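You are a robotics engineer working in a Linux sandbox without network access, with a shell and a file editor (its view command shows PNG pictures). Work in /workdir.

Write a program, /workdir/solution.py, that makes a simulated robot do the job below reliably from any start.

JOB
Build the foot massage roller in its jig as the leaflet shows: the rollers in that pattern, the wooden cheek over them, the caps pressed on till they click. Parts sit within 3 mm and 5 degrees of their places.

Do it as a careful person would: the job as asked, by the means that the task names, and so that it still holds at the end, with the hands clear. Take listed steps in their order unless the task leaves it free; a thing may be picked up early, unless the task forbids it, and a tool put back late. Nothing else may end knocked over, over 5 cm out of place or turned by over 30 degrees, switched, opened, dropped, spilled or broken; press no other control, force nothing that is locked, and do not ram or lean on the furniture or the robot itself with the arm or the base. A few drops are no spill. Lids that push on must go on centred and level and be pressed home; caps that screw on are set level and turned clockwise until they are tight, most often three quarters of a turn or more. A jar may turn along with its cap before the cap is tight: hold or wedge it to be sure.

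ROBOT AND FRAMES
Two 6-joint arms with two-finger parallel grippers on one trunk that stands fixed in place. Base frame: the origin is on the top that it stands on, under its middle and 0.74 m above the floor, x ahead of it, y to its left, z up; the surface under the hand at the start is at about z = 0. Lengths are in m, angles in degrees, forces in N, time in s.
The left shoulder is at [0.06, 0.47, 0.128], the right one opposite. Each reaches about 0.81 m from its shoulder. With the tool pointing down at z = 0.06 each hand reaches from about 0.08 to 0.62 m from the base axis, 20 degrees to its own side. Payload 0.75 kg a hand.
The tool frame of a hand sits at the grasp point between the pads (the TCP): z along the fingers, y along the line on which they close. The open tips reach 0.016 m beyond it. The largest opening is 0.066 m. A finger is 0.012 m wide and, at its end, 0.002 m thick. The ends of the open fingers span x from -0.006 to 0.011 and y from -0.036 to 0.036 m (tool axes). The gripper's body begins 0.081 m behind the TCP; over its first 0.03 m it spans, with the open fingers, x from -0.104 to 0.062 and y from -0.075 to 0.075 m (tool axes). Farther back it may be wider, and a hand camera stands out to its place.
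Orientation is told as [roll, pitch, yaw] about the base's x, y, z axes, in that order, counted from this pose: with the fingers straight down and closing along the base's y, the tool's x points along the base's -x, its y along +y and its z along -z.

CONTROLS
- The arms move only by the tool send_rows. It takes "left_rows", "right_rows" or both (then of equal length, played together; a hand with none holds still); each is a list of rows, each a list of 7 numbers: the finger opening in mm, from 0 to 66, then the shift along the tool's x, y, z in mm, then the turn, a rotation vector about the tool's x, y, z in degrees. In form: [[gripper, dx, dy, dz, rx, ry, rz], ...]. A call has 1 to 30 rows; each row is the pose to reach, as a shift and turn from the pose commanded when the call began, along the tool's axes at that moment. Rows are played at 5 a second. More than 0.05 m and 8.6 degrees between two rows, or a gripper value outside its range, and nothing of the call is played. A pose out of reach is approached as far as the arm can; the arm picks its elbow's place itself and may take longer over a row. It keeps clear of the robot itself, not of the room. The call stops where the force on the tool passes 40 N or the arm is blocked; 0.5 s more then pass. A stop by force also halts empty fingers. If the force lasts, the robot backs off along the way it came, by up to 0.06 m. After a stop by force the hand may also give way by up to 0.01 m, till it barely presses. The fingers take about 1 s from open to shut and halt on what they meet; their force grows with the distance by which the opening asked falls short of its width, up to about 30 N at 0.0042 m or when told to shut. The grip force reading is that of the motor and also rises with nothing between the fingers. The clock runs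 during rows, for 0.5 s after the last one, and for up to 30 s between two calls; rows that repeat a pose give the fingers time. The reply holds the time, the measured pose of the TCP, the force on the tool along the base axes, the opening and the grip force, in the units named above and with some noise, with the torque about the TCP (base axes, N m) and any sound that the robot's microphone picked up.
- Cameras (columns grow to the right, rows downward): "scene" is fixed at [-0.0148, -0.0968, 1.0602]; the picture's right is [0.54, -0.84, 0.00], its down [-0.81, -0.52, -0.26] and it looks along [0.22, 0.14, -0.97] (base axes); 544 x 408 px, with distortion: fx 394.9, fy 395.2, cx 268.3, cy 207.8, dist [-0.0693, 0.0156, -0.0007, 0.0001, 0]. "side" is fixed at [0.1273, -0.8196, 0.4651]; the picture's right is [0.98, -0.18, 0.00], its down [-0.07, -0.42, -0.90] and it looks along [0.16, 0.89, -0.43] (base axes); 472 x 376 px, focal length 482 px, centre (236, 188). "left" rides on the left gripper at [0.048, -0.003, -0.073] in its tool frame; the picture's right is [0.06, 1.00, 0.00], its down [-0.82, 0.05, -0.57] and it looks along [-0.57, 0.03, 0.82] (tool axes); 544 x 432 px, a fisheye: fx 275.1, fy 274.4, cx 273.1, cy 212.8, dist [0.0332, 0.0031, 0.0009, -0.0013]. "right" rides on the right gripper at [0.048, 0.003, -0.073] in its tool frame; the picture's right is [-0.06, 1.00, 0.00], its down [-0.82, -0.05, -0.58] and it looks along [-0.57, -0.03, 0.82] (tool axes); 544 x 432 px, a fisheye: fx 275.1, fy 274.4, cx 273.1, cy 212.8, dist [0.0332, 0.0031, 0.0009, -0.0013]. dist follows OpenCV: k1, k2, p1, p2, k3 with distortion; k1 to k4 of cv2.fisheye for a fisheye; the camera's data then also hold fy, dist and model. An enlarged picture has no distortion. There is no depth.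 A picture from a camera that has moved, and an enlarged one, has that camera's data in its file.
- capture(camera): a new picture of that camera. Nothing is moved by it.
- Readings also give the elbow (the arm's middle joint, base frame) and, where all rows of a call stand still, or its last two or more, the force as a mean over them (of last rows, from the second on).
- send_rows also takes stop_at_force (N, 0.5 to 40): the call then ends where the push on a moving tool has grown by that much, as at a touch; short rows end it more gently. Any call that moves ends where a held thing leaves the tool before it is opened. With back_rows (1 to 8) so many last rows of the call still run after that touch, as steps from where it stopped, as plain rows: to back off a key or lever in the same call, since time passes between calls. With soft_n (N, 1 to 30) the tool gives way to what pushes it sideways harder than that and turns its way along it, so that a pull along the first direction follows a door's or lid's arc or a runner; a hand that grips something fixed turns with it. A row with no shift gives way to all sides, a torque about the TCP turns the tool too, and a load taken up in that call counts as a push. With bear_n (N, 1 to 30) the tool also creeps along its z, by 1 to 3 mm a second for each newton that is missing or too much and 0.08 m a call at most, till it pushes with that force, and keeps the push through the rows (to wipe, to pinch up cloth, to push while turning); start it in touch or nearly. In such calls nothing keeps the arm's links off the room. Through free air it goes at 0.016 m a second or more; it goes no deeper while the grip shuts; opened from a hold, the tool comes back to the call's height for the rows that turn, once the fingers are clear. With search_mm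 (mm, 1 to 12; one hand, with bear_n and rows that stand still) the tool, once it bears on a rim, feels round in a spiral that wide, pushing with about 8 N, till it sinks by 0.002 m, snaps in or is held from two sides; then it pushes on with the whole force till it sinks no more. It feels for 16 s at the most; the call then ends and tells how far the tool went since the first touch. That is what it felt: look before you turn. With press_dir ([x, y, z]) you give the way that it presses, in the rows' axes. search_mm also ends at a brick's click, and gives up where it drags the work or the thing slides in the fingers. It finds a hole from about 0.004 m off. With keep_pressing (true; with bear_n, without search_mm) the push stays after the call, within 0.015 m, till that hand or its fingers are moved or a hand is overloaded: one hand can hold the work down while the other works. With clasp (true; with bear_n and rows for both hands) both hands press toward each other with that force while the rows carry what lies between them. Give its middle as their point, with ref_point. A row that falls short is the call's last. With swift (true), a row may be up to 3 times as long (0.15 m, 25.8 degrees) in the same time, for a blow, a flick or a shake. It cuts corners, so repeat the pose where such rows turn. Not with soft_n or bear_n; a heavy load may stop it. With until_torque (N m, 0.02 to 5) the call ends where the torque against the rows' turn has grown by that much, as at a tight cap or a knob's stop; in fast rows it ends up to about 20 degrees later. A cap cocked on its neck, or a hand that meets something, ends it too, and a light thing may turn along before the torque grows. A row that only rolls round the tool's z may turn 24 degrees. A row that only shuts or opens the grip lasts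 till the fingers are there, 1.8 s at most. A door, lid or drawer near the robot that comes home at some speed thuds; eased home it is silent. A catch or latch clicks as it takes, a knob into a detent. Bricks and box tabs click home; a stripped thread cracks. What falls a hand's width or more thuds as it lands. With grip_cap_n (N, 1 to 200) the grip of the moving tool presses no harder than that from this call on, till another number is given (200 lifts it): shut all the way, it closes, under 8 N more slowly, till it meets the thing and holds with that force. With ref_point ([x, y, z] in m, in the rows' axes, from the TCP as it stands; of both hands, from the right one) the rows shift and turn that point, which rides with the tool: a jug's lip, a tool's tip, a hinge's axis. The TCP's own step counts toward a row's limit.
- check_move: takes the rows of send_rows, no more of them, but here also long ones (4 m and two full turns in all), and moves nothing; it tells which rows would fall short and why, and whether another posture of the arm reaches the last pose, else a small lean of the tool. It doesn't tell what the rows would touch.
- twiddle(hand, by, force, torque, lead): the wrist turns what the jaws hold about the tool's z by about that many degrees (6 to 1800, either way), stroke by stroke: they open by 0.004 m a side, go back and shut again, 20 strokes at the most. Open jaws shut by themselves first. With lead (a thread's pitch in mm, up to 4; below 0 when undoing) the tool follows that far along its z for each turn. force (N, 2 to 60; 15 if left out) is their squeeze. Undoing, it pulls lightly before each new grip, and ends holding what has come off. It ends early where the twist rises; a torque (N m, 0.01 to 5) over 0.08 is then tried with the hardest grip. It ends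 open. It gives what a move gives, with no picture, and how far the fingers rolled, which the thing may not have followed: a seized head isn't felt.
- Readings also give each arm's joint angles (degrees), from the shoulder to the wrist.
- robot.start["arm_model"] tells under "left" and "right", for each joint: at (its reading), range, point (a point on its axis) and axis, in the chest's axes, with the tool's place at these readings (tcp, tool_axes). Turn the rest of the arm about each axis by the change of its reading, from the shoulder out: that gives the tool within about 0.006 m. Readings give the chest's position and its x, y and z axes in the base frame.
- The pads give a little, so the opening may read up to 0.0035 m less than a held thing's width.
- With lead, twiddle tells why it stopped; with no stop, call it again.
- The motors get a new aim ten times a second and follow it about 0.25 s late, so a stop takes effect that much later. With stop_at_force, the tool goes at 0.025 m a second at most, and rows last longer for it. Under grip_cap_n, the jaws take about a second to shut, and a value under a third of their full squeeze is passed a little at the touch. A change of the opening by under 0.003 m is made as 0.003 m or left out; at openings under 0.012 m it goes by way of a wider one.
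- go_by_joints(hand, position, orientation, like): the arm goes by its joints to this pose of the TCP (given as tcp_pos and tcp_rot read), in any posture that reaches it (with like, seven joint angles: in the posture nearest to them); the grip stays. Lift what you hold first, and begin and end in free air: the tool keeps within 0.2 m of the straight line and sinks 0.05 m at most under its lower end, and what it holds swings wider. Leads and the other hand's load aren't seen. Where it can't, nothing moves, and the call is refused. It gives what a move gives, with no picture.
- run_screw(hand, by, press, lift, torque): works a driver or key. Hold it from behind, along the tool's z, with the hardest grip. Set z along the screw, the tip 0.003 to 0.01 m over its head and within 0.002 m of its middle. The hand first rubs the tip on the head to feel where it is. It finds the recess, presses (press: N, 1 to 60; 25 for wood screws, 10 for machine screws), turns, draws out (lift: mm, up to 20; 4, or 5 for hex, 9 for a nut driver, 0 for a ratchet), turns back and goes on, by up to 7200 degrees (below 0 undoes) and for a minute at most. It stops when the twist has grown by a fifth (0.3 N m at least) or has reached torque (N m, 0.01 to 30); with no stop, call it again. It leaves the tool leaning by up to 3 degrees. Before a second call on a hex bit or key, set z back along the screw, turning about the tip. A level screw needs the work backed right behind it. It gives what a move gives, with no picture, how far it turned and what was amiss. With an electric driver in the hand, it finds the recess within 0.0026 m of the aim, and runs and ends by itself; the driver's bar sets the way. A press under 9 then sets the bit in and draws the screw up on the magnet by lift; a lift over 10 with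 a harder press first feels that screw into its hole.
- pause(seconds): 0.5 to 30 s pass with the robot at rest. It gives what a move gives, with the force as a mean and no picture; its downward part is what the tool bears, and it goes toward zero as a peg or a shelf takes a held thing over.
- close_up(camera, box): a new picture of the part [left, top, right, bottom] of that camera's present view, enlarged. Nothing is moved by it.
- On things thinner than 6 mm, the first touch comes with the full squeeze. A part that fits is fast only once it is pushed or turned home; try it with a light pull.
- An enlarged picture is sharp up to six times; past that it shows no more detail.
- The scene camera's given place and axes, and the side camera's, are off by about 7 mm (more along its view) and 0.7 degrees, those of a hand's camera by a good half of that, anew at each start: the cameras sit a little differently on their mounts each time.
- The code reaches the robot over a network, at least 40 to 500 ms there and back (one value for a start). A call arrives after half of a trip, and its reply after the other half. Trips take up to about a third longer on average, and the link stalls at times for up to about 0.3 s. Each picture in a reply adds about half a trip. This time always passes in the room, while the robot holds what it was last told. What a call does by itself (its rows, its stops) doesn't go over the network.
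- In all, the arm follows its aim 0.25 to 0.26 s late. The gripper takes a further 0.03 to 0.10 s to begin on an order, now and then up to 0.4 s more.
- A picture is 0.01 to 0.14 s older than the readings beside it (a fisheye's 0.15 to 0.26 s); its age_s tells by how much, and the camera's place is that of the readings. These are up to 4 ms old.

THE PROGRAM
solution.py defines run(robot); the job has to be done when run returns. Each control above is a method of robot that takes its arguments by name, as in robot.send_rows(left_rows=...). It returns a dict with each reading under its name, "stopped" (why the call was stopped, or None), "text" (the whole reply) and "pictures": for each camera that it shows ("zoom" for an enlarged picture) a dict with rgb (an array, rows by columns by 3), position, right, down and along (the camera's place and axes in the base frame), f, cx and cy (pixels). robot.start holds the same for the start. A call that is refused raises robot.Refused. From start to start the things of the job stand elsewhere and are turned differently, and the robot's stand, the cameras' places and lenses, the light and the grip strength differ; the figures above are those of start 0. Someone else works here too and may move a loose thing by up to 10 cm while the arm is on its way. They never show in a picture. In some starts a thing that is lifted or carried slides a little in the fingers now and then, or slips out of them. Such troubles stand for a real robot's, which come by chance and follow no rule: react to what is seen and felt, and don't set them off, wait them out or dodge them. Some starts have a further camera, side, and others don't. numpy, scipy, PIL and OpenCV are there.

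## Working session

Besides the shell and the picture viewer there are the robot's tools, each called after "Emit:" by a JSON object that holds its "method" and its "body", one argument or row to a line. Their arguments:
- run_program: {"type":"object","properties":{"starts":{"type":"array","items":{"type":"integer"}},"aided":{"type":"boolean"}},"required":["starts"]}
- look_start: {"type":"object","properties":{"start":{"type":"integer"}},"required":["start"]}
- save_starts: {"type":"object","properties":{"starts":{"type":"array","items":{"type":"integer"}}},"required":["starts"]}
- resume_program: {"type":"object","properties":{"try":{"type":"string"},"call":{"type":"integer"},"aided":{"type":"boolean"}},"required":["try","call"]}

Start 0 reads:
t: 0.0
left_tcp_pos: [0.3047, 0.1787, 0.2501]
left_tcp_rot: [0.8, 0.4, -0.4]
left_wrist_force: [0.2, 0.8, 0.7]
left_ft_torque: [0.04, -0.01, -0.01]
left_finger_gap: 0.066
left_gripper_force: 0.0
left_joint angles: [50.1, 4.8, 0.0, 79.9, -0.1, 96.2, 49.7]
left_elbow: [0.114, 0.4049, 0.4221]
right_tcp_pos: [0.3401, -0.0939, 0.2489]
right_tcp_rot: [-0.7, 0.6, 0.3]
right_wrist_force: [0.0, -0.3, -0.6]
right_ft_torque: [0.02, 0.02, 0.01]
right_finger_gap: 0.066
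right_gripper_force: 0.1
right_joint angles: [53.3, 25.2, 0.0, 50.4, 0.1, 105.3, 53.0]
right_elbow: [0.1679, -0.3239, 0.374]
chest position: [-0.0, -0.0001, 0.1279]
chest axes: [[1.0, -0.0004, 0.0], [0.0004, 1.0, 0.0], [0.0, 0.0, 1.0]]
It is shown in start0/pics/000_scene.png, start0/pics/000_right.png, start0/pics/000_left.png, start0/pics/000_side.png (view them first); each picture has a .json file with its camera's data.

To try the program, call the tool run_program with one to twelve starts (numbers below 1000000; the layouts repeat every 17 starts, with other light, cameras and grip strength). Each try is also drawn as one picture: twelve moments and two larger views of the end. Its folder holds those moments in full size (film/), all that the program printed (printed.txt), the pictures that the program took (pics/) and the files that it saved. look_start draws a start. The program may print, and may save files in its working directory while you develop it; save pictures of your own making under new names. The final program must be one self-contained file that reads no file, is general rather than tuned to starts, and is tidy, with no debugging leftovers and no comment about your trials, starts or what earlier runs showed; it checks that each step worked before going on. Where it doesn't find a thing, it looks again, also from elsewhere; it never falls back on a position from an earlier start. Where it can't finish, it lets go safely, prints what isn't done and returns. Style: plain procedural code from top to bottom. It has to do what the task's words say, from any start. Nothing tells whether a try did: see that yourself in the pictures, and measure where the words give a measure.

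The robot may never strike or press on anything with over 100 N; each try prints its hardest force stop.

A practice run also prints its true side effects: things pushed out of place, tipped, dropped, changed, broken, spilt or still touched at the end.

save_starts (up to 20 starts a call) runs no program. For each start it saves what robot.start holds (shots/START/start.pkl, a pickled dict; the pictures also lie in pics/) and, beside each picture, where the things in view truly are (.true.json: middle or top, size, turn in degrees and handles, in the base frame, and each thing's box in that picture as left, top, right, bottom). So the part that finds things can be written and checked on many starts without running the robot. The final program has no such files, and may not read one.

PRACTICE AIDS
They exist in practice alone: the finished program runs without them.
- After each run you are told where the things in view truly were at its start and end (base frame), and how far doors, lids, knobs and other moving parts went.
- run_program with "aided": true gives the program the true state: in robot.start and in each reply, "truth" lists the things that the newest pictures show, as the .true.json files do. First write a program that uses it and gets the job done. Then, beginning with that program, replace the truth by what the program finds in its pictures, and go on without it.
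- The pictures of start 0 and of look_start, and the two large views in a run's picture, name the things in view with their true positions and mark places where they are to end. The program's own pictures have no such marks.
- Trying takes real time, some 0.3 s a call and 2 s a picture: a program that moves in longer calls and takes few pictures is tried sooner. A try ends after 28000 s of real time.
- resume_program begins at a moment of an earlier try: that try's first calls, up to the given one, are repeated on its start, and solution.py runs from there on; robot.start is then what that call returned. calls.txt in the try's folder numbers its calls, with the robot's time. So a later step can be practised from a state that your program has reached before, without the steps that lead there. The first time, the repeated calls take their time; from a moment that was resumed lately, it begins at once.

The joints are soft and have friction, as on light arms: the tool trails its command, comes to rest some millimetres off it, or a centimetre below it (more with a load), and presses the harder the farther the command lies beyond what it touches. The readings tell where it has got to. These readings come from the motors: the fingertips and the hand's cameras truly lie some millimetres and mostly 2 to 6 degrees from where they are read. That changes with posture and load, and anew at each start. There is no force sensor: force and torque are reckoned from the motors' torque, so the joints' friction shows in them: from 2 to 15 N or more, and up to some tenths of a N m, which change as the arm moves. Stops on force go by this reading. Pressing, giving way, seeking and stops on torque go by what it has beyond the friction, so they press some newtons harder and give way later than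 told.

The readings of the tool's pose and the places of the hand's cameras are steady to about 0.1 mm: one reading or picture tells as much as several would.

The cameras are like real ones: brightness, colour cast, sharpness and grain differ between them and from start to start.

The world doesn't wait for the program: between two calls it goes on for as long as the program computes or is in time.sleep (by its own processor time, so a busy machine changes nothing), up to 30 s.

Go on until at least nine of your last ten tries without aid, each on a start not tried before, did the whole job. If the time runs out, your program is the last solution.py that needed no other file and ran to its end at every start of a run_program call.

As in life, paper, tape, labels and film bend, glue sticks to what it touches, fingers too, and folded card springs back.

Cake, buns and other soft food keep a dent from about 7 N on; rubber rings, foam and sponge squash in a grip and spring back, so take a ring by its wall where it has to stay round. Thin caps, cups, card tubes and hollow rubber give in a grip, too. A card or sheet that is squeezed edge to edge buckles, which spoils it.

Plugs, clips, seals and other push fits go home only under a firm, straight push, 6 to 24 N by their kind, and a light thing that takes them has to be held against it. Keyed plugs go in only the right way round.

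```bash
cd /workdir; ls -laR . | head -50; for f in start0/pics/*.json; do echo $f; cat $f; echo; done; nproc; free -g; python3 -V; pip list 2>/dev/null
```

```text
.:
total 16
drwxr-xr-x  4 agent agent 4096 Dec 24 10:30 .
drwxr-xr-x 22 root  root  4096 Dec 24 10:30 ..
drwxr-xr-x  2 agent agent 4096 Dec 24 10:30 pics
drwxr-xr-x  3 agent agent 4096 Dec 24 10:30 start0

./pics:
total 8
drwxr-xr-x 2 agent agent 4096 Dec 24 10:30 .
drwxr-xr-x 4 agent agent 4096 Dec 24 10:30 ..

./start0:
total 12
drwxr-xr-x 3 agent agent 4096 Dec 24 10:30 .
drwxr-xr-x 4 agent agent 4096 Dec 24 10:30 ..
drwxr-xr-x 2 agent agent 4096 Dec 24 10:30 pics

./start0/pics:
total 1332
drwxr-xr-x 2 agent agent   4096 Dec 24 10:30 .
drwxr-xr-x 3 agent agent   4096 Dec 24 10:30 ..
-rw-r--r-- 1 agent agent    272 Jan  1  1970 000_left.json
-rw-r--r-- 1 agent agent 323251 Jan  1  1970 000_left.png
-rw-r--r-- 1 agent agent    276 Jan  1  1970 000_right.json
-rw-r--r-- 1 agent agent 347784 Jan  1  1970 000_right.png
-rw-r--r-- 1 agent agent    278 Jan  1  1970 000_scene.json
-rw-r--r-- 1 agent agent 377368 Jan  1  1970 000_scene.png
-rw-r--r-- 1 agent agent    199 Jan  1  1970 000_side.json
-rw-r--r-- 1 agent agent 284105 Jan  1  1970 000_side.png
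start0/pics/000_left.json
{"position": [0.2579, 0.1747, 0.3233], "right": [-0.0547, 0.9984, 0.0143], "down": [0.8213, 0.0368, 0.5694], "along": [0.568, 0.043, -0.8219], "f": 275.1, "cx": 273.1, "cy": 212.8, "fy": 274.4, "dist": [0.0332, 0.0031, 0.0009, -0.0013], "model": "fisheye", "age_s": 0.182}
start0/pics/000_right.json
{"position": [0.293, -0.0907, 0.3222], "right": [0.0538, 0.9985, -0.0121], "down": [0.8225, -0.0374, 0.5676], "along": [0.5662, -0.0405, -0.8232], "f": 275.1, "cx": 273.1, "cy": 212.8, "fy": 274.4, "dist": [0.0332, 0.0031, 0.0009, -0.0013], "model": "fisheye", "age_s": 0.195}
start0/pics/000_scene.json
{"position": [-0.0148, -0.0968, 1.0602], "right": [0.5401, -0.8416, 0.0], "down": [-0.813, -0.5218, -0.2582], "along": [0.2173, 0.1395, -0.9661], "f": 394.9, "cx": 268.3, "cy": 207.8, "fy": 395.2, "dist": [-0.0693, 0.0156, -0.0007, 0.0001, 0], "model": "radial", "age_s": 0.116}
start0/pics/000_side.json
{"position": [0.1273, -0.8196, 0.4651], "right": [0.9845, -0.1752, 0.0], "down": [-0.0749, -0.4208, -0.9041], "along": [0.1584, 0.8901, -0.4274], "f": 481.8, "cx": 236.0, "cy": 188.0, "age_s": 0.106}
2
               total        used        free      shared  buff/cache   available
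Mem:               3           0           3           0           0           3
Swap:              0           0           0
Python 3.13.15
```

View /workdir/start0/pics/000_scene.png

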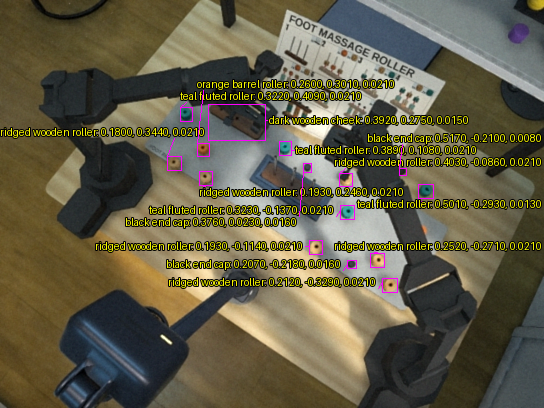

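View /workdir/start0/pics/000_right.png

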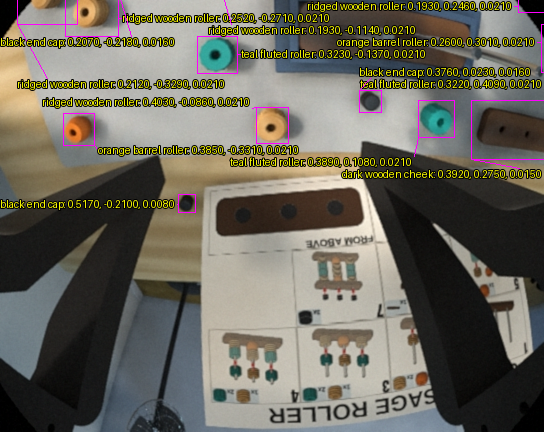

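View /workdir/start0/pics/000_left.png

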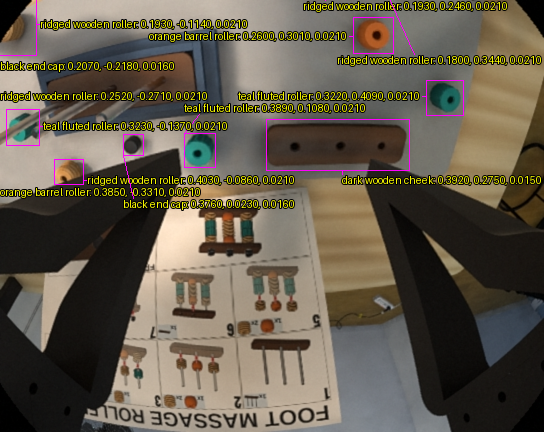

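View /workdir/start0/pics/000_side.png

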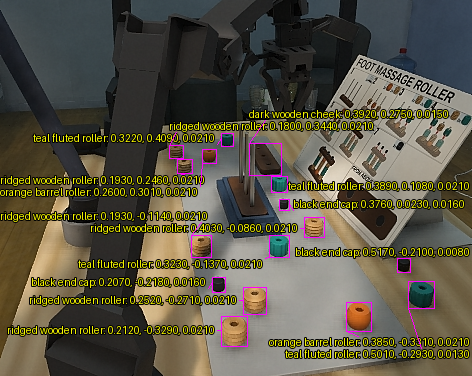

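Emit:
{"method": "save_starts", "body": {
  "starts": [0,1,2,3,4,5,6,7,8,9,10,11,12,13,14,15,16]
}}

```text
shots/0: start.pkl, pics/000_scene.true.json, pics/000_right.true.json, pics/000_left.true.json, pics/000_side.true.json
shots/1: start.pkl, pics/000_scene.true.json, pics/000_right.true.json, pics/000_left.true.json, pics/000_side.true.json
shots/2: start.pkl, pics/000_scene.true.json, pics/000_right.true.json, pics/000_left.true.json, pics/000_side.true.json
shots/3: start.pkl, pics/000_scene.true.json, pics/000_right.true.json, pics/000_left.true.json, pics/000_side.true.json
shots/4: start.pkl, pics/000_scene.true.json, pics/000_right.true.json, pics/000_left.true.json, pics/000_side.true.json
shots/5: start.pkl, pics/000_scene.true.json, pics/000_right.true.json, pics/000_left.true.json, pics/000_side.true.json
shots/6: start.pkl, pics/000_scene.true.json, pics/000_right.true.json, pics/000_left.true.json, pics/000_side.true.json
shots/7: start.pkl, pics/000_scene.true.json, pics/000_right.true.json, pics/000_left.true.json, pics/000_side.true.json
shots/8: start.pkl, pics/000_scene.true.json, pics/000_right.true.json, pics/000_left.true.json, pics/000_side.true.json
shots/9: start.pkl, pics/000_scene.true.json, pics/000_right.true.json, pics/000_left.true.json, pics/000_side.true.json
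shots/10: start.pkl, pics/000_scene.true.json, pics/000_right.true.json, pics/000_left.true.json, pics/000_side.true.json
shots/11: start.pkl, pics/000_scene.true.json, pics/000_right.true.json, pics/000_left.true.json, pics/000_side.true.json
shots/12: start.pkl, pics/000_scene.true.json, pics/000_right.true.json, pics/000_left.true.json, pics/000_side.true.json
shots/13: start.pkl, pics/000_scene.true.json, pics/000_right.true.json, pics/000_left.true.json, pics/000_side.true.json
shots/14: start.pkl, pics/000_scene.true.json, pics/000_right.true.json, pics/000_left.true.json, pics/000_side.true.json
shots/15: start.pkl, pics/000_scene.true.json, pics/000_right.true.json, pics/000_left.true.json, pics/000_side.true.json
shots/16: start.pkl, pics/000_scene.true.json, pics/000_right.true.json, pics/000_left.true.json, pics/000_side.true.json
```

```bash
cd /workdir; python3 -c "
import numpy, scipy, cv2, PIL; print(numpy.__version__, scipy.__version__, cv2.__version__, PIL.__version__)
try:
    import matplotlib; print(matplotlib.__version__)
except Exception as e: print(e)
"; python3 -m pip list 2>/dev/null; which gcc g++; lscpu | head -30
```

```text
2.3.5 1.16.1 4.12.0 12.3.0
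No module named 'matplotlib'which: no gcc in (/usr/local/sbin:/usr/local/bin:/usr/sbin:/usr/bin:/sbin:/bin)
which: no g++ in (/usr/local/sbin:/usr/local/bin:/usr/sbin:/usr/bin:/sbin:/bin)
bash: lscpu: command not found
```

```bash
cd /workdir; ls -R shots/0; cat shots/0/pics/000_scene.true.json; echo; python3 -c "
import pickle
s=pickle.load(open('shots/0/start.pkl','rb'))
for k,v in s.items():
    if k=='pictures':
        for c,p in v.items(): print(c,{a:(b.shape if a=='rgb' else b) for a,b in p.items()})
    else: print(k,v)
"
```

```text
shots/0:
pics
start.pkl

shots/0/pics:
000_left.json
000_left.png
000_left.true.json
000_right.json
000_right.png
000_right.true.json
000_scene.json
000_scene.png
000_scene.true.json
000_side.json
000_side.png
000_side.true.json
{"time_s": 0.0, "things": [{"name": "ridged wooden roller", "centre": [0.193, 0.246, 0.021], "size": [0.034, 0.034, 0.026], "yaw": 169.0, "tilt": 0, "foot_top_z": [0.008, 0.034], "box": [199, 171, 212, 185]}, {"name": "orange barrel roller", "centre": [0.385, -0.331, 0.021], "size": [0.034, 0.034, 0.026], "yaw": 146.0, "tilt": 0, "foot_top_z": [0.008, 0.034]}, {"name": "ridged wooden roller", "centre": [0.403, -0.086, 0.021], "size": [0.034, 0.034, 0.026], "yaw": 88.0, "tilt": 0, "foot_top_z": [0.008, 0.034], "box": [339, 173, 352, 186]}, {"name": "teal fluted roller", "centre": [0.322, 0.409, 0.021], "size": [0.034, 0.034, 0.026], "yaw": 41.0, "tilt": 0, "foot_top_z": [0.008, 0.034], "box": [180, 107, 192, 121]}, {"name": "ridged wooden roller", "centre": [0.212, -0.329, 0.021], "size": [0.034, 0.034, 0.026], "yaw": -18.0, "tilt": 0, "foot_top_z": [0.008, 0.034], "box": [382, 278, 397, 292]}, {"name": "teal fluted roller", "centre": [0.389, 0.108, 0.021], "size": [0.034, 0.034, 0.026], "yaw": 102.0, "tilt":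 0, "foot_top_z": [0.008, 0.034], "box": [279, 141, 291, 155]}, {"name": "teal fluted roller", "centre": [0.501, -0.293, 0.013], "size": [0.034, 0.034, 0.026], "yaw": -8.0, "tilt": 0, "foot_top_z": [0.0, 0.026], "box": [418, 184, 433, 198]}, {"name": "ridged wooden roller", "centre": [0.18, 0.344, 0.021], "size": [0.034, 0.034, 0.026], "yaw": 8.0, "tilt": 0, "foot_top_z": [0.008, 0.034], "box": [167, 156, 181, 170]}, {"name": "teal fluted roller", "centre": [0.323, -0.137, 0.021], "size": [0.034, 0.034, 0.026], "yaw": -171.0, "tilt": 0, "foot_top_z": [0.008, 0.034], "box": [340, 205, 354, 219]}, {"name": "ridged wooden roller", "centre": [0.252, -0.271, 0.021], "size": [0.034, 0.034, 0.026], "yaw": 108.0, "tilt": 0, "foot_top_z": [0.008, 0.034], "box": [370, 253, 384, 267]}, {"name": "orange barrel roller", "centre": [0.26, 0.301, 0.021], "size": [0.034, 0.034, 0.026], "yaw": -43.0, "tilt": 0, "foot_top_z": [0.008, 0.034], "box": [197, 143, 209, 156]}, {"name": "ridged wooden roller", "centre": [0.193, -0.114, 0.021], "size": [0.034, 0.034, 0.026], "yaw": -110.0, "tilt": 0, "foot_top_z": [0.008, 0.034], "box": [309, 240, 322, 254]}, {"name": "dark wooden cheek", "centre": [0.392, 0.275, 0.015], "size": [0.176, 0.05, 0.014], "yaw": -90.0, "tilt": 0, "foot_top_z": [0.008, 0.022], "box": [208, 104, 265, 140]}, {"name": "black end cap", "centre": [0.517, -0.21, 0.008], "size": [0.02, 0.02, 0.016], "yaw": 14.0, "tilt": 0, "foot_top_z": [0.0, 0.016], "box": [399, 168, 406, 175]}, {"name": "black end cap", "centre": [0.376, 0.023, 0.016], "size": [0.02, 0.02, 0.016], "yaw": -5.0, "tilt": 0, "foot_top_z": [0.008, 0.024], "box": [303, 163, 311, 172]}, {"name": "black end cap", "centre": [0.207, -0.218, 0.016], "size": [0.02, 0.02, 0.016], "yaw": -144.0, "tilt": 0, "foot_top_z": [0.008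, 0.024], "box": [347, 260, 356, 268]}]}
stopped None
text t: 0.0
left_tcp_pos: [0.3047, 0.1787, 0.2501]
left_tcp_rot: [0.8, 0.4, -0.4]
left_wrist_force: [0.2, 0.8, 0.7]
left_ft_torque: [0.04, -0.01, -0.01]
left_finger_gap: 0.066
left_gripper_force: 0.0
left_joint angles: [50.1, 4.8, 0.0, 79.9, -0.1, 96.2, 49.7]
left_elbow: [0.114, 0.4049, 0.4221]
right_tcp_pos: [0.3401, -0.0939, 0.2489]
right_tcp_rot: [-0.7, 0.6, 0.3]
right_wrist_force: [0.0, -0.3, -0.6]
right_ft_torque: [0.02, 0.02, 0.01]
right_finger_gap: 0.066
right_gripper_force: 0.1
right_joint angles: [53.3, 25.2, 0.0, 50.4, 0.1, 105.3, 53.0]
right_elbow: [0.1679, -0.3239, 0.374]
chest position: [-0.0, -0.0001, 0.1279]
chest axes: [[1.0, -0.0004, 0.0], [0.0004, 1.0, 0.0], [0.0, 0.0, 1.0]]
t 0.0
left_tcp_pos [0.3047, 0.1787, 0.2501]
left_tcp_rot [0.8, 0.4, -0.4]
left_wrist_force [0.2, 0.8, 0.7]
left_ft_torque [0.04, -0.01, -0.01]
left_finger_gap 0.066
left_gripper_force 0.0
left_joint angles [50.1, 4.8, 0.0, 79.9, -0.1, 96.2, 49.7]
left_elbow [0.114, 0.4049, 0.4221]
right_tcp_pos [0.3401, -0.0939, 0.2489]
right_tcp_rot [-0.7, 0.6, 0.3]
right_wrist_force [0.0, -0.3, -0.6]
right_ft_torque [0.02, 0.02, 0.01]
right_finger_gap 0.066
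right_gripper_force 0.1
right_joint angles [53.3, 25.2, 0.0, 50.4, 0.1, 105.3, 53.0]
right_elbow [0.1679, -0.3239, 0.374]
chest position [-0.0, -0.0001, 0.1279]
chest axes [[1.0, -0.0004, 0.0], [0.0004, 1.0, 0.0], [0.0, 0.0, 1.0]]
scene {'position': array([-0.0148, -0.0968,  1.0602]), 'right': array([ 0.5401, -0.8416,  0.    ]), 'down': array([-0.813 , -0.5218, -0.2582]), 'along': array([ 0.2173,  0.1395, -0.9661]), 'f': 394.9, 'cx': 268.3, 'cy': 207.8, 'fy': 395.2, 'dist': array([-0.0693,  0.0156, -0.0007,  0.0001,  0.    ]), 'model': 'radial', 'age_s': 0.116, 'rgb': (408, 544, 3)}
right {'position': array([ 0.293 , -0.0907,  0.3222]), 'right': array([ 0.0538,  0.9985, -0.0121]), 'down': array([ 0.8225, -0.0374,  0.5676]), 'along': array([ 0.5662, -0.0405, -0.8232]), 'f': 275.1, 'cx': 273.1, 'cy': 212.8, 'fy': 274.4, 'dist': array([ 0.0332,  0.0031,  0.0009, -0.0013]), 'model': 'fisheye', 'age_s': 0.195, 'rgb': (432, 544, 3)}
left {'position': array([0.2579, 0.1747, 0.3233]), 'right': array([-0.0547,  0.9984,  0.0143]), 'down': array([0.8213, 0.0368, 0.5694]), 'along': array([ 0.568 ,  0.043 , -0.8219]), 'f': 275.1, 'cx': 273.1, 'cy': 212.8, 'fy': 274.4, 'dist': array([ 0.0332,  0.0031,  0.0009, -0.0013]), 'model': 'fisheye', 'age_s': 0.182, 'rgb': (432, 544, 3)}
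side {'position': array([ 0.1273, -0.8196,  0.4651]), 'right': array([ 0.9845, -0.1752,  0.    ]), 'down': array([-0.0749, -0.4208, -0.9041]), 'along': array([ 0.1584,  0.8901, -0.4274]), 'f': 481.8, 'cx': 236.0, 'cy': 188.0, 'age_s': 0.106, 'rgb': (376, 472, 3)}
arm_model {'left': {'at': [50.06, 4.84, 0.0, 79.86, -0.13, 96.2, 49.66], 'range': [[-175.0, 175.0], [-104.0, 70.0], [0.0, 0.0], [2.0, 178.0], [-175.0, 175.0], [-105.0, 126.0], [-175.0, 175.0]], 'point': [[0.06, 0.47, -0.048], [0.06, 0.47, 0.0], [0.06, 0.47, 0.0], [0.1143, 0.4051, 0.2939], [0.2422, 0.2524, 0.3125], [0.3061, 0.1761, 0.3217], [0.3052, 0.1775, 0.217]], 'axis': [[0.0, 0.0, -1.0], [0.7668, 0.6419, 0.0], [0.0, 0.0, 0.0], [0.7668, 0.6419, 0.0], [-0.6392, 0.7635, -0.0925], [0.7666, 0.6421, 0.0022], [0.0083, -0.0134, 0.9999]], 'slides': [False, False, False, False, False, False, False], 'tcp': [0.3045, 0.1787, 0.122], 'tool_axes': [[-1.0, 0.0059, 0.0075], [0.006, 0.9999, 0.0133], [-0.0075, 0.0134, -0.9999]]}, 'right': {'at': [53.3, 25.2, 0.0, 50.41, 0.07, 105.29, 52.97], 'range': [[-175.0, 175.0], [-104.0, 70.0], [0.0, 0.0], [2.0, 178.0], [-175.0, 175.0], [-105.0, 126.0], [-175.0, 175.0]], 'point': [[0.06, -0.47, -0.048], [0.06, -0.47, 0.0], [0.06, -0.47, 0.0], [0.1686, -0.3244, 0.2461], [0.2844, -0.1691, 0.2958], [0.3422, -0.0914, 0.3206], [0.3412, -0.0927, 0.2159]], 'axis': [[0.0, 0.0, 1.0], [-0.8017, 0.5977, 0.0], [0.0, 0.0, 0.0], [-0.8017, 0.5977, 0.0], [0.579, 0.7766, 0.2484], [-0.8019, 0.5974, 0.0012], [-0.0104, -0.012, -0.9999]], 'slides': [False, False, False, False, False, False, False], 'tcp': [0.3402, -0.0938, 0.1209], 'tool_axes': [[-0.9999, -0.0051, 0.0097], [-0.0052, 0.9999, -0.012], [-0.0096, -0.012, -0.9999]]}}
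```

```bash
cd /workdir; mkdir -p v; cat > mont.py <<'E'
import sys, cv2, numpy as np
def mont(files, out, cols=2, scale=1.0, labels=None):
    ims=[cv2.imread(f) if isinstance(f,str) else f for f in files]
    ims=[cv2.resize(i,None,fx=scale,fy=scale,interpolation=cv2.INTER_CUBIC if scale>1 else cv2.INTER_AREA) for i in ims]
    h=max(i.shape[0] for i in ims); w=max(i.shape[1] for i in ims)
    rows=(len(ims)+cols-1)//cols
    M=np.zeros((rows*h,cols*w,3),np.uint8)
    for k,i in enumerate(ims):
        r,c=divmod(k,cols); M[r*h:r*h+i.shape[0],c*w:c*w+i.shape[1]]=i
        if labels: cv2.putText(M,str(labels[k]),(c*w+3,r*h+14),0,0.5,(0,255,255),1)
    cv2.imwrite(out,M)
if __name__=='__main__':
    mont(sys.argv[4:],sys.argv[1],int(sys.argv[2]),float(sys.argv[3]),[f.split('/')[-1][:-4] if 'shots' not in f else f.split('/')[1] for f in sys.argv[4:]])
E
python3 mont.py v/a.png 2 1.6 shots/0/pics/000_{scene,side,left,right}.png
python3 mont.py v/b.png 3 1 shots/{1,2,3,4,5,6,7,8,9}/pics/000_scene.png
```

```text
(no output)
```

View /workdir/v/a.png

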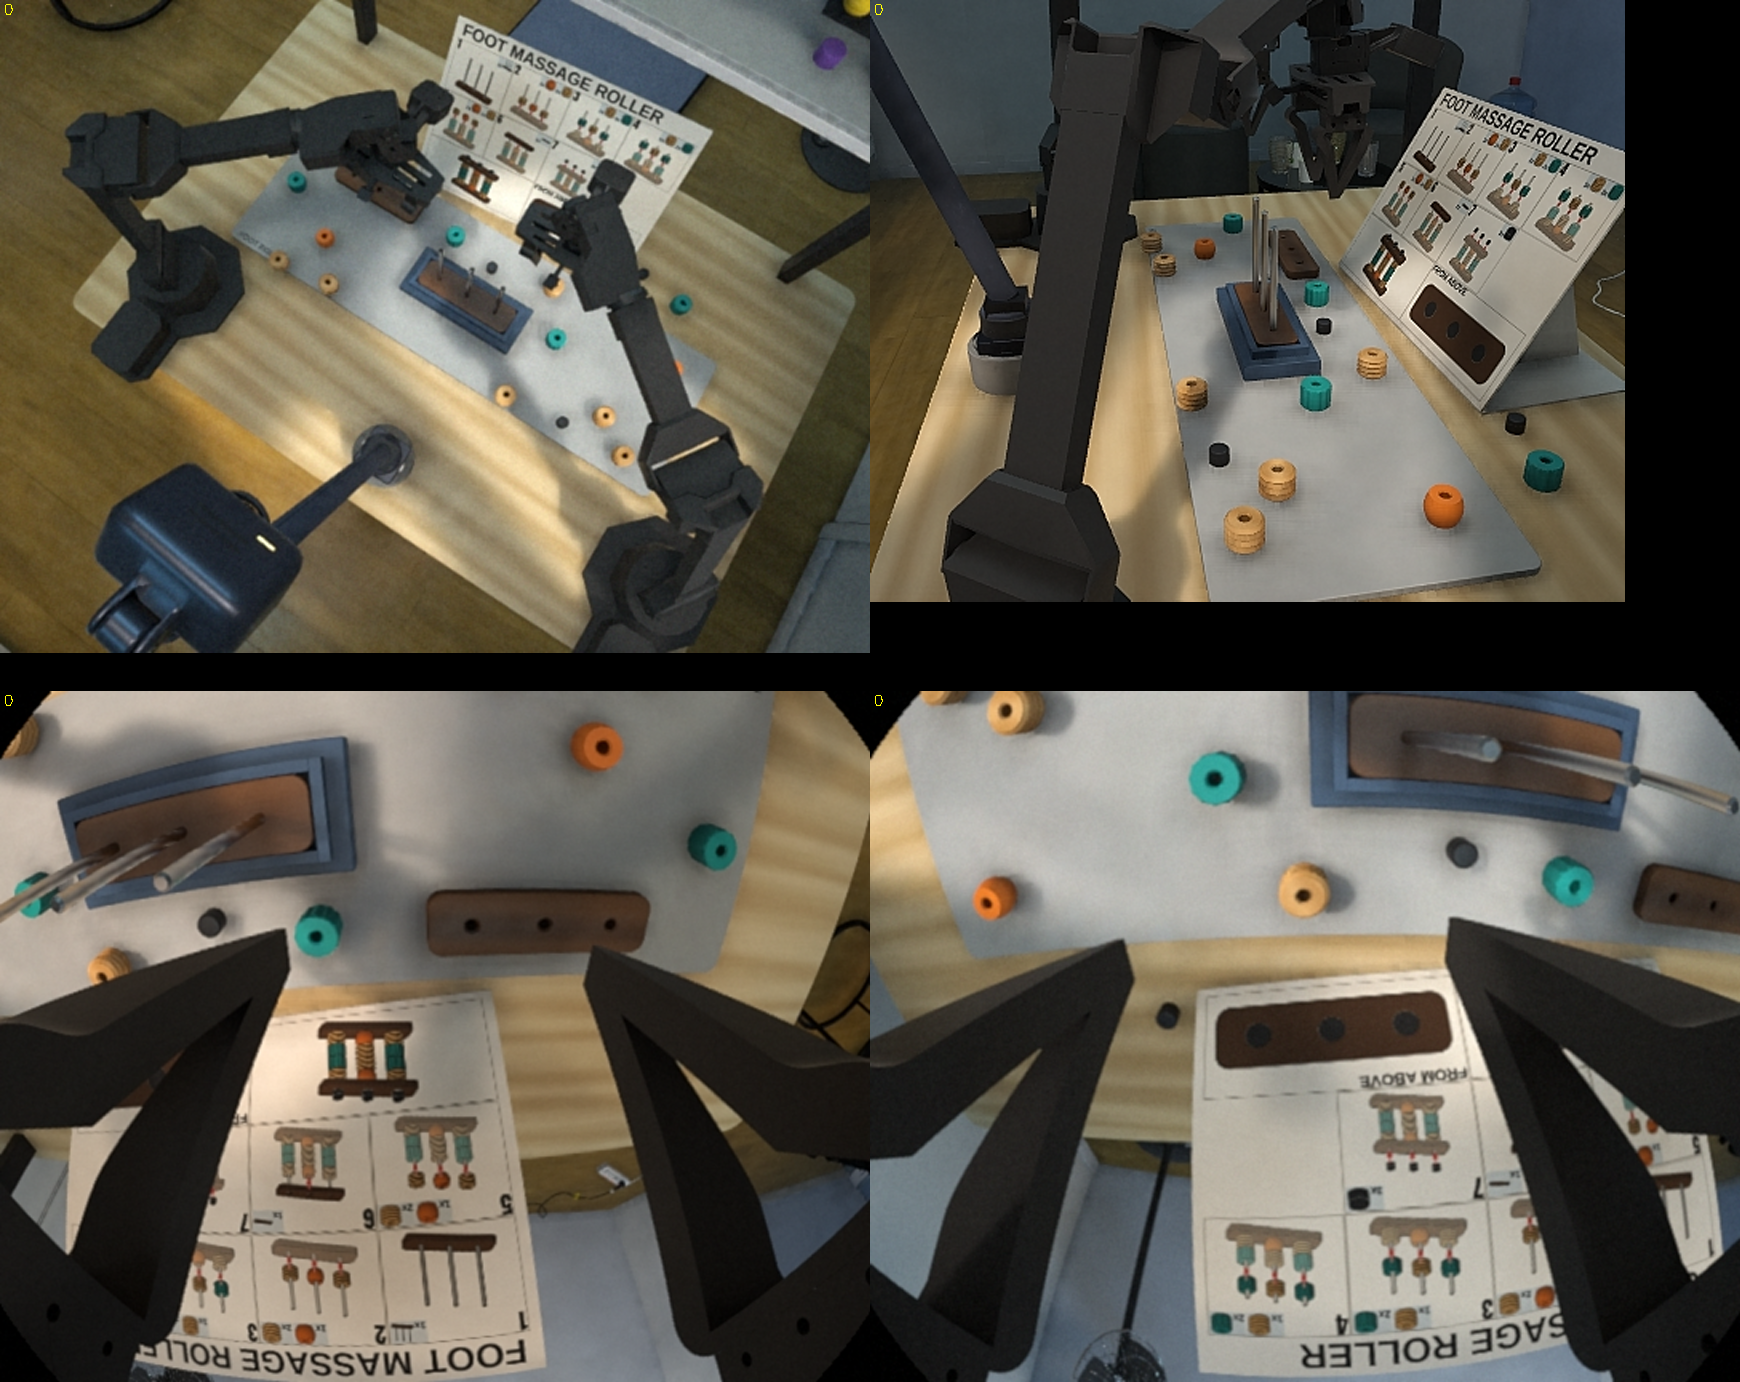

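View /workdir/v/b.png

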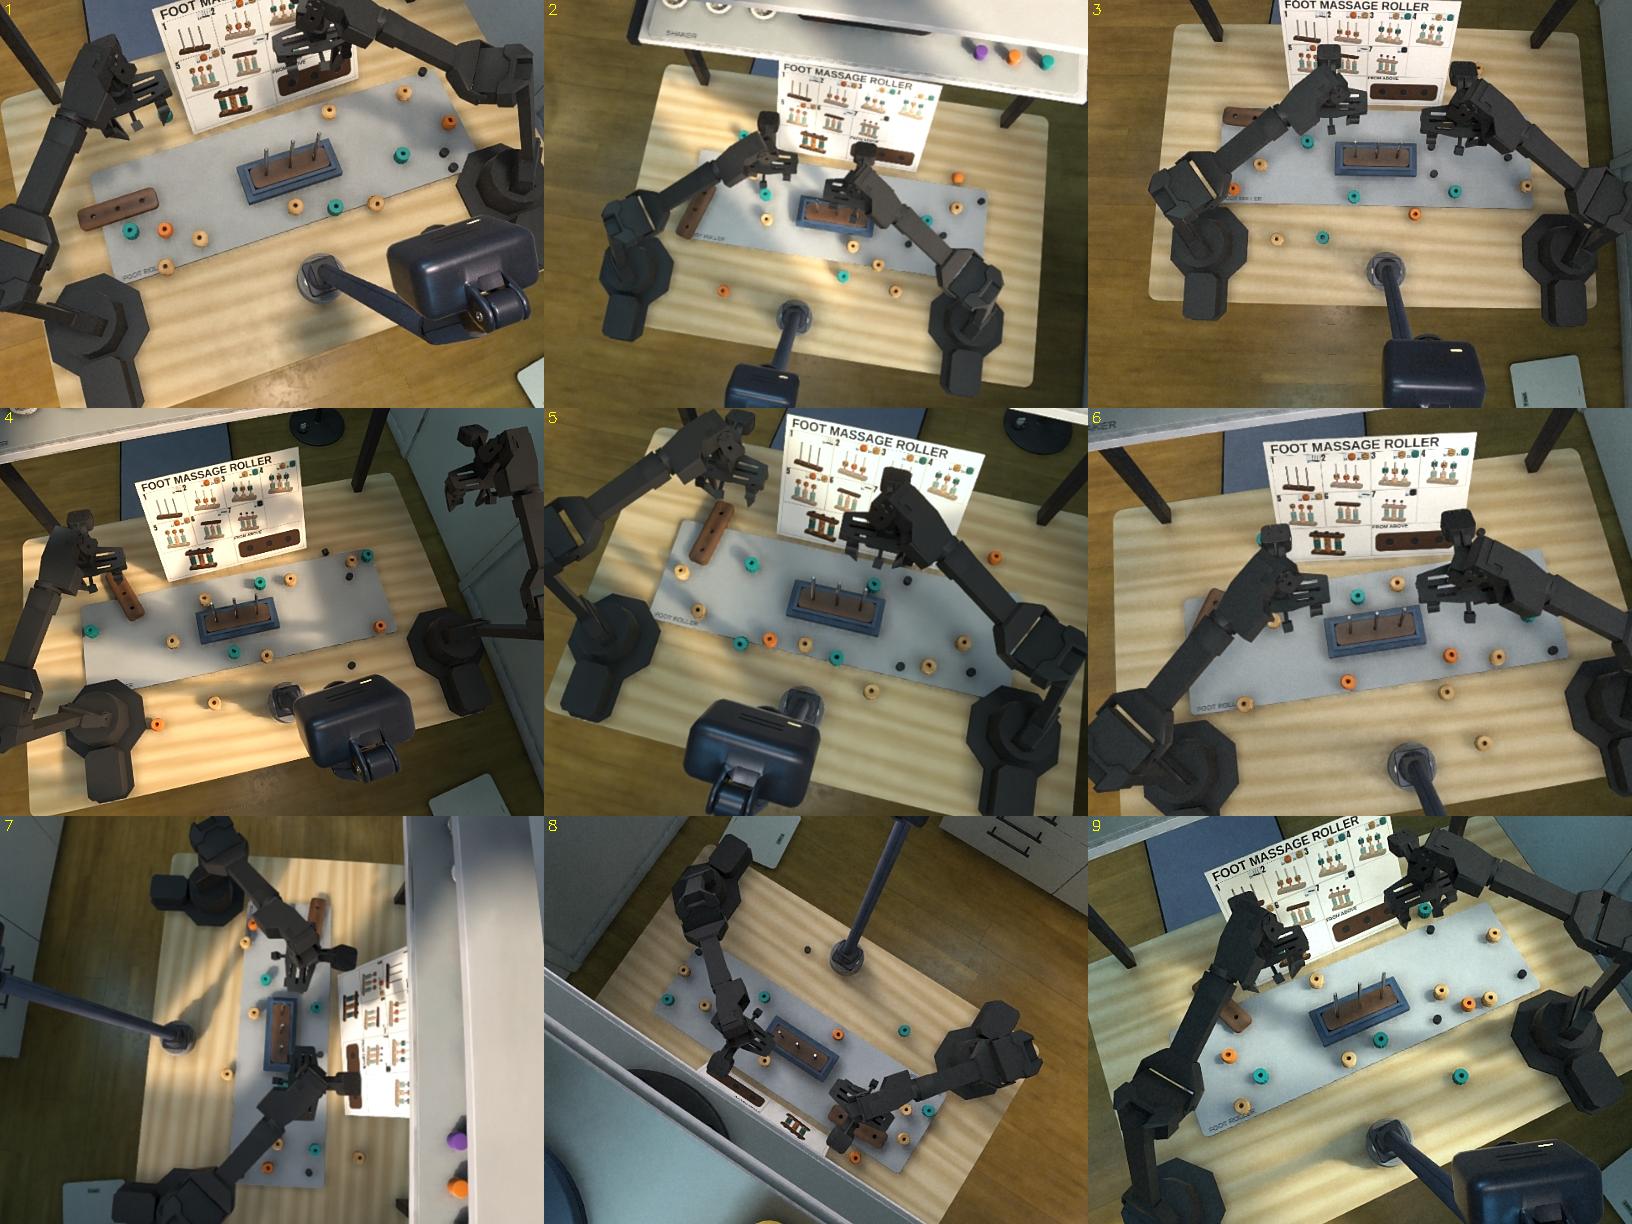

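```bash
cd /workdir; python3 mont.py v/b.png 3 1 shots/{10,11,12,13,14,15,16}/pics/000_scene.png; python3 mont.py v/c.png 4 1 shots/*/pics/000_side.png; python3 -c "
import json,glob,pickle
for s in range(17):
    th={}
    for f in glob.glob(f'shots/{s}/pics/*.true.json'):
        for t in json.load(open(f))['things']:
            th[(t['name'],tuple(t['centre']))]=t
    st=pickle.load(open(f'shots/{s}/start.pkl','rb'))
    print(s,len(th),list(st['pictures']),st['left_tcp_pos'],st['right_tcp_pos'],st['left_tcp_rot'],st['right_tcp_rot'],st['chest position'], st['arm_model']['left']['point'][0],st['pictures']['scene']['position'],st['pictures']['scene']['f'])
    print('   ',' '.join(f\"{k[0].split()[0][:2]}({k[1][0]*1000:.0f},{k[1][1]*1000:.0f},{k[1][2]*1000:.0f}{',y%.0f'%t['yaw'] if 'cheek' in k[0] else ''}{',T%.0f'%t['tilt'] if t['tilt'] else ''})\" for k,t in sorted(th.items())))
"
```

```text
0 16 ['scene', 'right', 'left', 'side'] [0.3047, 0.1787, 0.2501] [0.3401, -0.0939, 0.2489] [0.8, 0.4, -0.4] [-0.7, 0.6, 0.3] [-0.0, -0.0001, 0.1279] [0.06, 0.47, -0.048] [-0.0148 -0.0968  1.0602] 394.9
    bl(207,-218,16) bl(376,23,16) bl(517,-210,8) da(392,275,15,y-90) or(260,301,21) or(385,-331,21) ri(180,344,21) ri(193,-114,21) ri(193,246,21) ri(212,-329,21) ri(252,-271,21) ri(403,-86,21) te(322,409,21) te(323,-137,21) te(389,108,21) te(501,-293,13)
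1 16 ['scene', 'right', 'left', 'side'] [0.3369, 0.2468, 0.2506] [0.3415, -0.0896, 0.2488] [0.5, 0.6, -0.1] [-0.8, 0.6, 0.2] [-0.0, -0.0, 0.128] [0.06, 0.47, -0.048] [-0.149   0.1666  1.0798] 515.0
    bl(140,-375,16) bl(180,-371,16) bl(392,-414,16) da(288,364,15,y90) or(206,278,21) or(244,-412,21) ri(117,-173,19,T26) ri(128,298,21) ri(164,213,21) ri(166,-3,21) ri(349,-343,21) ri(358,-156,21) te(136,-85,21) te(203,-273,21) te(228,349,21) te(480,205,13)
2 16 ['scene', 'right', 'left', 'side'] [0.3344, 0.1116, 0.2491] [0.2689, -0.1043, 0.2948] [0.8, 0.6, -0.3] [-0.7, 0.4, 0.2] [-0.0, 0.0001, 0.1282] [0.06, 0.47, -0.048] [-0.0102 -0.0666  1.4649] 515.0
    bl(252,-284,16) bl(291,-379,16) bl(408,-479,16) da(258,333,15,y-16) or(43,210,13) or(469,-404,16,T71) ri(115,-263,13) ri(179,-205,21) ri(221,-128,21) ri(260,125,21) ri(375,-406,21) ri(390,187,21) te(134,-114,13) te(324,-326,21) te(331,140,21) te(500,236,13)
3 16 ['scene', 'right', 'left', 'side'] [0.3235, 0.1405, 0.2495] [0.2679, -0.1076, 0.2911] [0.7, 0.5, -0.4] [-0.7, 0.4, 0.2] [0.0001, -0.0002, 0.1281] [0.06, 0.47, -0.048] [-0.0126  0.0735  1.137 ] 431.3
    bl(264,-128,16) bl(315,-333,16) bl(340,-122,16) da(411,366,15,y84) or(153,-76,13) or(209,409,21) ri(79,287,13) ri(234,-376,21) ri(278,342,21) ri(306,406,21) ri(395,-166,21) ri(572,-257,13) te(86,166,13) te(195,87,21) te(215,-183,21) te(344,216,21)
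4 16 ['scene', 'right', 'left', 'side'] [0.3172, 0.3661, 0.251] [0.3009, -0.4699, 0.3253] [0.4, 0.7, -0.1] [0.0, 0.6, 0.0] [0.0001, -0.0002, 0.1279] [0.06, 0.47, -0.048] [-0.1435  0.0975  1.0851] 409.5
    bl(60,-194,8) bl(312,-262,16) bl(408,-217,10,T87) da(400,379,15,y-159,T5) or(19,335,13) or(144,-297,21) ri(41,184,13) ri(132,25,21) ri(226,264,21) ri(330,157,21) ri(336,-90,21) ri(355,-280,21) te(162,107,21) te(305,479,21) te(344,-4,21) te(363,-332,21)
5 16 ['scene', 'right', 'left', 'side'] [0.3513, 0.2261, 0.2501] [0.276, -0.085, 0.2829] [0.6, 0.6, -0.2] [-0.6, 0.4, 0.3] [-0.0001, 0.0, 0.1278] [0.06, 0.47, -0.048] [-0.1378 -0.0415  1.093 ] 485.0
    bl(148,-193,16) bl(173,-353,16) bl(359,-172,16) da(372,324,15,y172) or(137,110,21) or(472,-372,13) ri(77,-139,13) ri(145,29,21) ri(162,-253,21) ri(164,290,21) ri(234,-323,21) ri(250,361,21) te(114,172,18,T20) te(132,-48,21) te(308,201,21) te(325,-95,21)
6 16 ['scene', 'right', 'left', 'side'] [0.3021, 0.1836, 0.2501] [0.2711, -0.0989, 0.2828] [0.7, 0.5, -0.2] [-0.8, 0.5, 0.2] [0.0002, -0.0, 0.1281] [0.06, 0.47, -0.048] [0.0473 0.1063 1.1012] 486.7
    bl(196,-360,16) bl(395,-357,16) bl(505,-263,8) da(373,409,15,y150) or(196,106,21) or(219,-127,21) ri(23,-161,13) ri(142,-103,13) ri(181,335,21) ri(199,-230,21) ri(358,254,21) ri(402,-38,21) te(285,-323,21) te(385,56,21) te(412,140,21) te(562,256,13)
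7 16 ['scene', 'right', 'left', 'side'] [0.3213, 0.1459, 0.2808] [0.3341, -0.1134, 0.249] [0.7, 0.5, -0.4] [-0.8, 0.5, 0.1] [-0.0001, -0.0001, 0.1281] [0.06, 0.47, -0.048] [ 0.2692 -0.1535  1.1258] 374.2
    bl(210,-373,16) bl(399,-357,16) bl(420,-24,16) da(391,388,15,y-98) or(199,372,21) or(284,-348,21) ri(153,-95,13) ri(179,310,21) ri(219,89,21) ri(294,406,21) ri(308,-281,21) ri(540,-309,13) te(247,193,21) te(311,-115,21) te(403,115,21) te(413,-293,21)
8 16 ['scene', 'right', 'left', 'side'] [0.344, 0.2373, 0.2499] [0.3475, -0.0654, 0.2486] [0.6, 0.6, -0.2] [-0.8, 0.5, 0.1] [0.0001, 0.0, 0.1282] [0.06, 0.47, -0.048] [0.3785 0.1404 1.4589] 494.8
    bl(38,-113,8) bl(222,-381,16) bl(374,-205,16) da(394,289,15,y93) or(205,102,21) or(471,331,13) ri(280,378,21) ri(293,-381,21) ri(322,278,21) ri(345,-269,21) ri(353,416,21) ri(383,-33,21) te(90,257,13) te(229,-138,21) te(248,433,21) te(390,-372,21)
9 16 ['scene', 'right', 'left', 'side'] [0.3427, 0.0818, 0.2491] [0.3512, -0.2256, 0.2507] [0.8, 0.5, -0.4] [-0.5, 0.6, 0.1] [-0.0, -0.0001, 0.128] [0.06, 0.47, -0.048] [-0.075   0.1095  1.0755] 484.9
    bl(206,-226,16) bl(223,-469,16) bl(425,-324,16) da(456,219,14,y-158,T5) or(207,-307,21) or(323,244,21) ri(198,-360,21) ri(203,2,21) ri(203,257,21) ri(262,-264,21) ri(343,-457,21) ri(412,-9,21) te(64,-210,13) te(214,-83,21) te(249,195,21) te(482,-337,13)
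10 16 ['scene', 'right', 'left', 'side'] [0.2979, 0.1898, 0.2939] [0.3418, -0.0865, 0.2482] [0.5, 0.5, -0.2] [-0.8, 0.6, 0.2] [0.0, 0.0001, 0.128] [0.06, 0.47, -0.048] [-0.1104 -0.0383  1.1395] 515.0
    bl(244,-281,16) bl(276,-379,16) bl(439,-366,16) da(373,415,15,y38) or(177,-251,21) or(397,243,21) ri(108,-72,13) ri(210,416,21) ri(219,149,21) ri(280,-329,21) ri(334,188,21) ri(489,-255,13) te(128,306,13) te(205,-98,21) te(244,217,21) te(381,-91,21)
11 16 ['scene', 'right', 'left', 'side'] [0.3064, 0.1753, 0.2497] [0.3396, -0.0947, 0.2489] [0.7, 0.6, -0.3] [-0.7, 0.6, 0.3] [-0.0001, 0.0002, 0.1279] [0.06, 0.47, -0.048] [-0.0569  0.1118  1.0372] 470.7
    bl(247,-215,16) bl(477,-196,8) bl(547,-230,8) da(181,75,15,y-78) or(156,362,16,T71) or(380,-162,21) ri(193,229,21) ri(206,-95,21) ri(223,-163,21) ri(261,196,21) ri(302,-381,21) ri(326,-297,21) te(207,-297,21) te(307,390,21) te(424,337,21) te(441,-289,21)
12 16 ['scene', 'right', 'left', 'side'] [0.3625, 0.2916, 0.2505] [0.2869, -0.0362, 0.2484] [0.4, 0.7, -0.1] [-0.9, 0.5, 0.1] [-0.0, -0.0, 0.1279] [0.06, 0.47, -0.048] [0.0337 0.2035 1.5014] 515.0
    bl(290,-308,16) bl(372,-290,16) bl(429,-318,16) da(435,412,15,y27) or(242,344,21) or(523,-239,13) ri(165,131,18,T22) ri(177,344,21) ri(183,-230,21) ri(216,-304,21) ri(238,-104,21) ri(242,426,21) te(188,-17,21) te(220,208,21) te(250,-239,21) te(412,288,21)
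13 16 ['scene', 'right', 'left', 'side'] [0.321, 0.1471, 0.25] [0.3476, -0.0653, 0.2484] [0.6, 0.5, -0.3] [-0.8, 0.6, 0.0] [-0.0001, -0.0002, 0.128] [0.06, 0.47, -0.048] [-0.1732 -0.0473  1.0846] 501.9
    bl(162,-272,10,T86) bl(253,-138,16) bl(345,-348,16) da(32,249,7,y-132) or(208,161,21) or(369,-223,21) ri(212,-63,21) ri(283,-350,21) ri(375,-7,21) ri(392,198,21) ri(432,311,21) ri(505,-233,13) te(193,34,21) te(197,-218,21) te(339,243,21) te(557,-306,13)
14 16 ['scene', 'right', 'left', 'side'] [0.3963, 0.4697, 0.2459] [0.3842, -0.3423, 0.2506] [0.2, 0.7, -0.1] [-0.4, 0.8, 0.1] [0.0, -0.0, 0.128] [0.06, 0.47, -0.048] [-0.1581 -0.0194  1.1348] 422.1
    bl(328,-437,16) bl(463,-364,10,T86) bl(498,-433,8) da(490,190,12,y-9,T3) or(279,-461,21) or(279,213,21) ri(77,277,13) ri(165,-330,18,T22) ri(189,-88,21) ri(193,-22,21) ri(222,299,21) ri(377,-321,21) te(63,123,13) te(145,105,13) te(291,-318,21) te(310,-375,21)
15 16 ['scene', 'right', 'left', 'side'] [0.3065, 0.1759, 0.2503] [0.332, -0.1177, 0.2495] [0.6, 0.5, -0.2] [-0.6, 0.4, 0.2] [0.0, 0.0, 0.1282] [0.06, 0.47, -0.048] [-0.1991 -0.0312  1.1222] 497.3
    bl(84,-249,8) bl(186,53,16) bl(379,-73,16) da(407,385,15,y-111) or(242,181,21) or(279,-211,21) ri(116,229,13) ri(134,292,13) ri(227,303,21) ri(265,-365,21) ri(420,-260,21) ri(434,-339,21) te(213,-214,21) te(213,-52,21) te(340,182,21) te(412,110,21)
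16 16 ['scene', 'right', 'left', 'side'] [0.3332, 0.1157, 0.2493] [0.3104, -0.168, 0.2497] [0.7, 0.5, -0.3] [-0.7, 0.5, 0.2] [0.0, 0.0002, 0.128] [0.06, 0.47, -0.048] [-0.0967 -0.0933  1.0338] 515.0
    bl(343,-344,16) bl(436,-217,16) bl(547,-276,8) da(407,78,15,y87) or(180,-91,21) or(417,281,21) ri(97,-111,13) ri(182,404,21) ri(204,-19,21) ri(217,123,21) ri(247,400,21) ri(295,-334,21) te(177,182,21) te(222,-364,21) te(227,-295,21) te(330,405,21)
```

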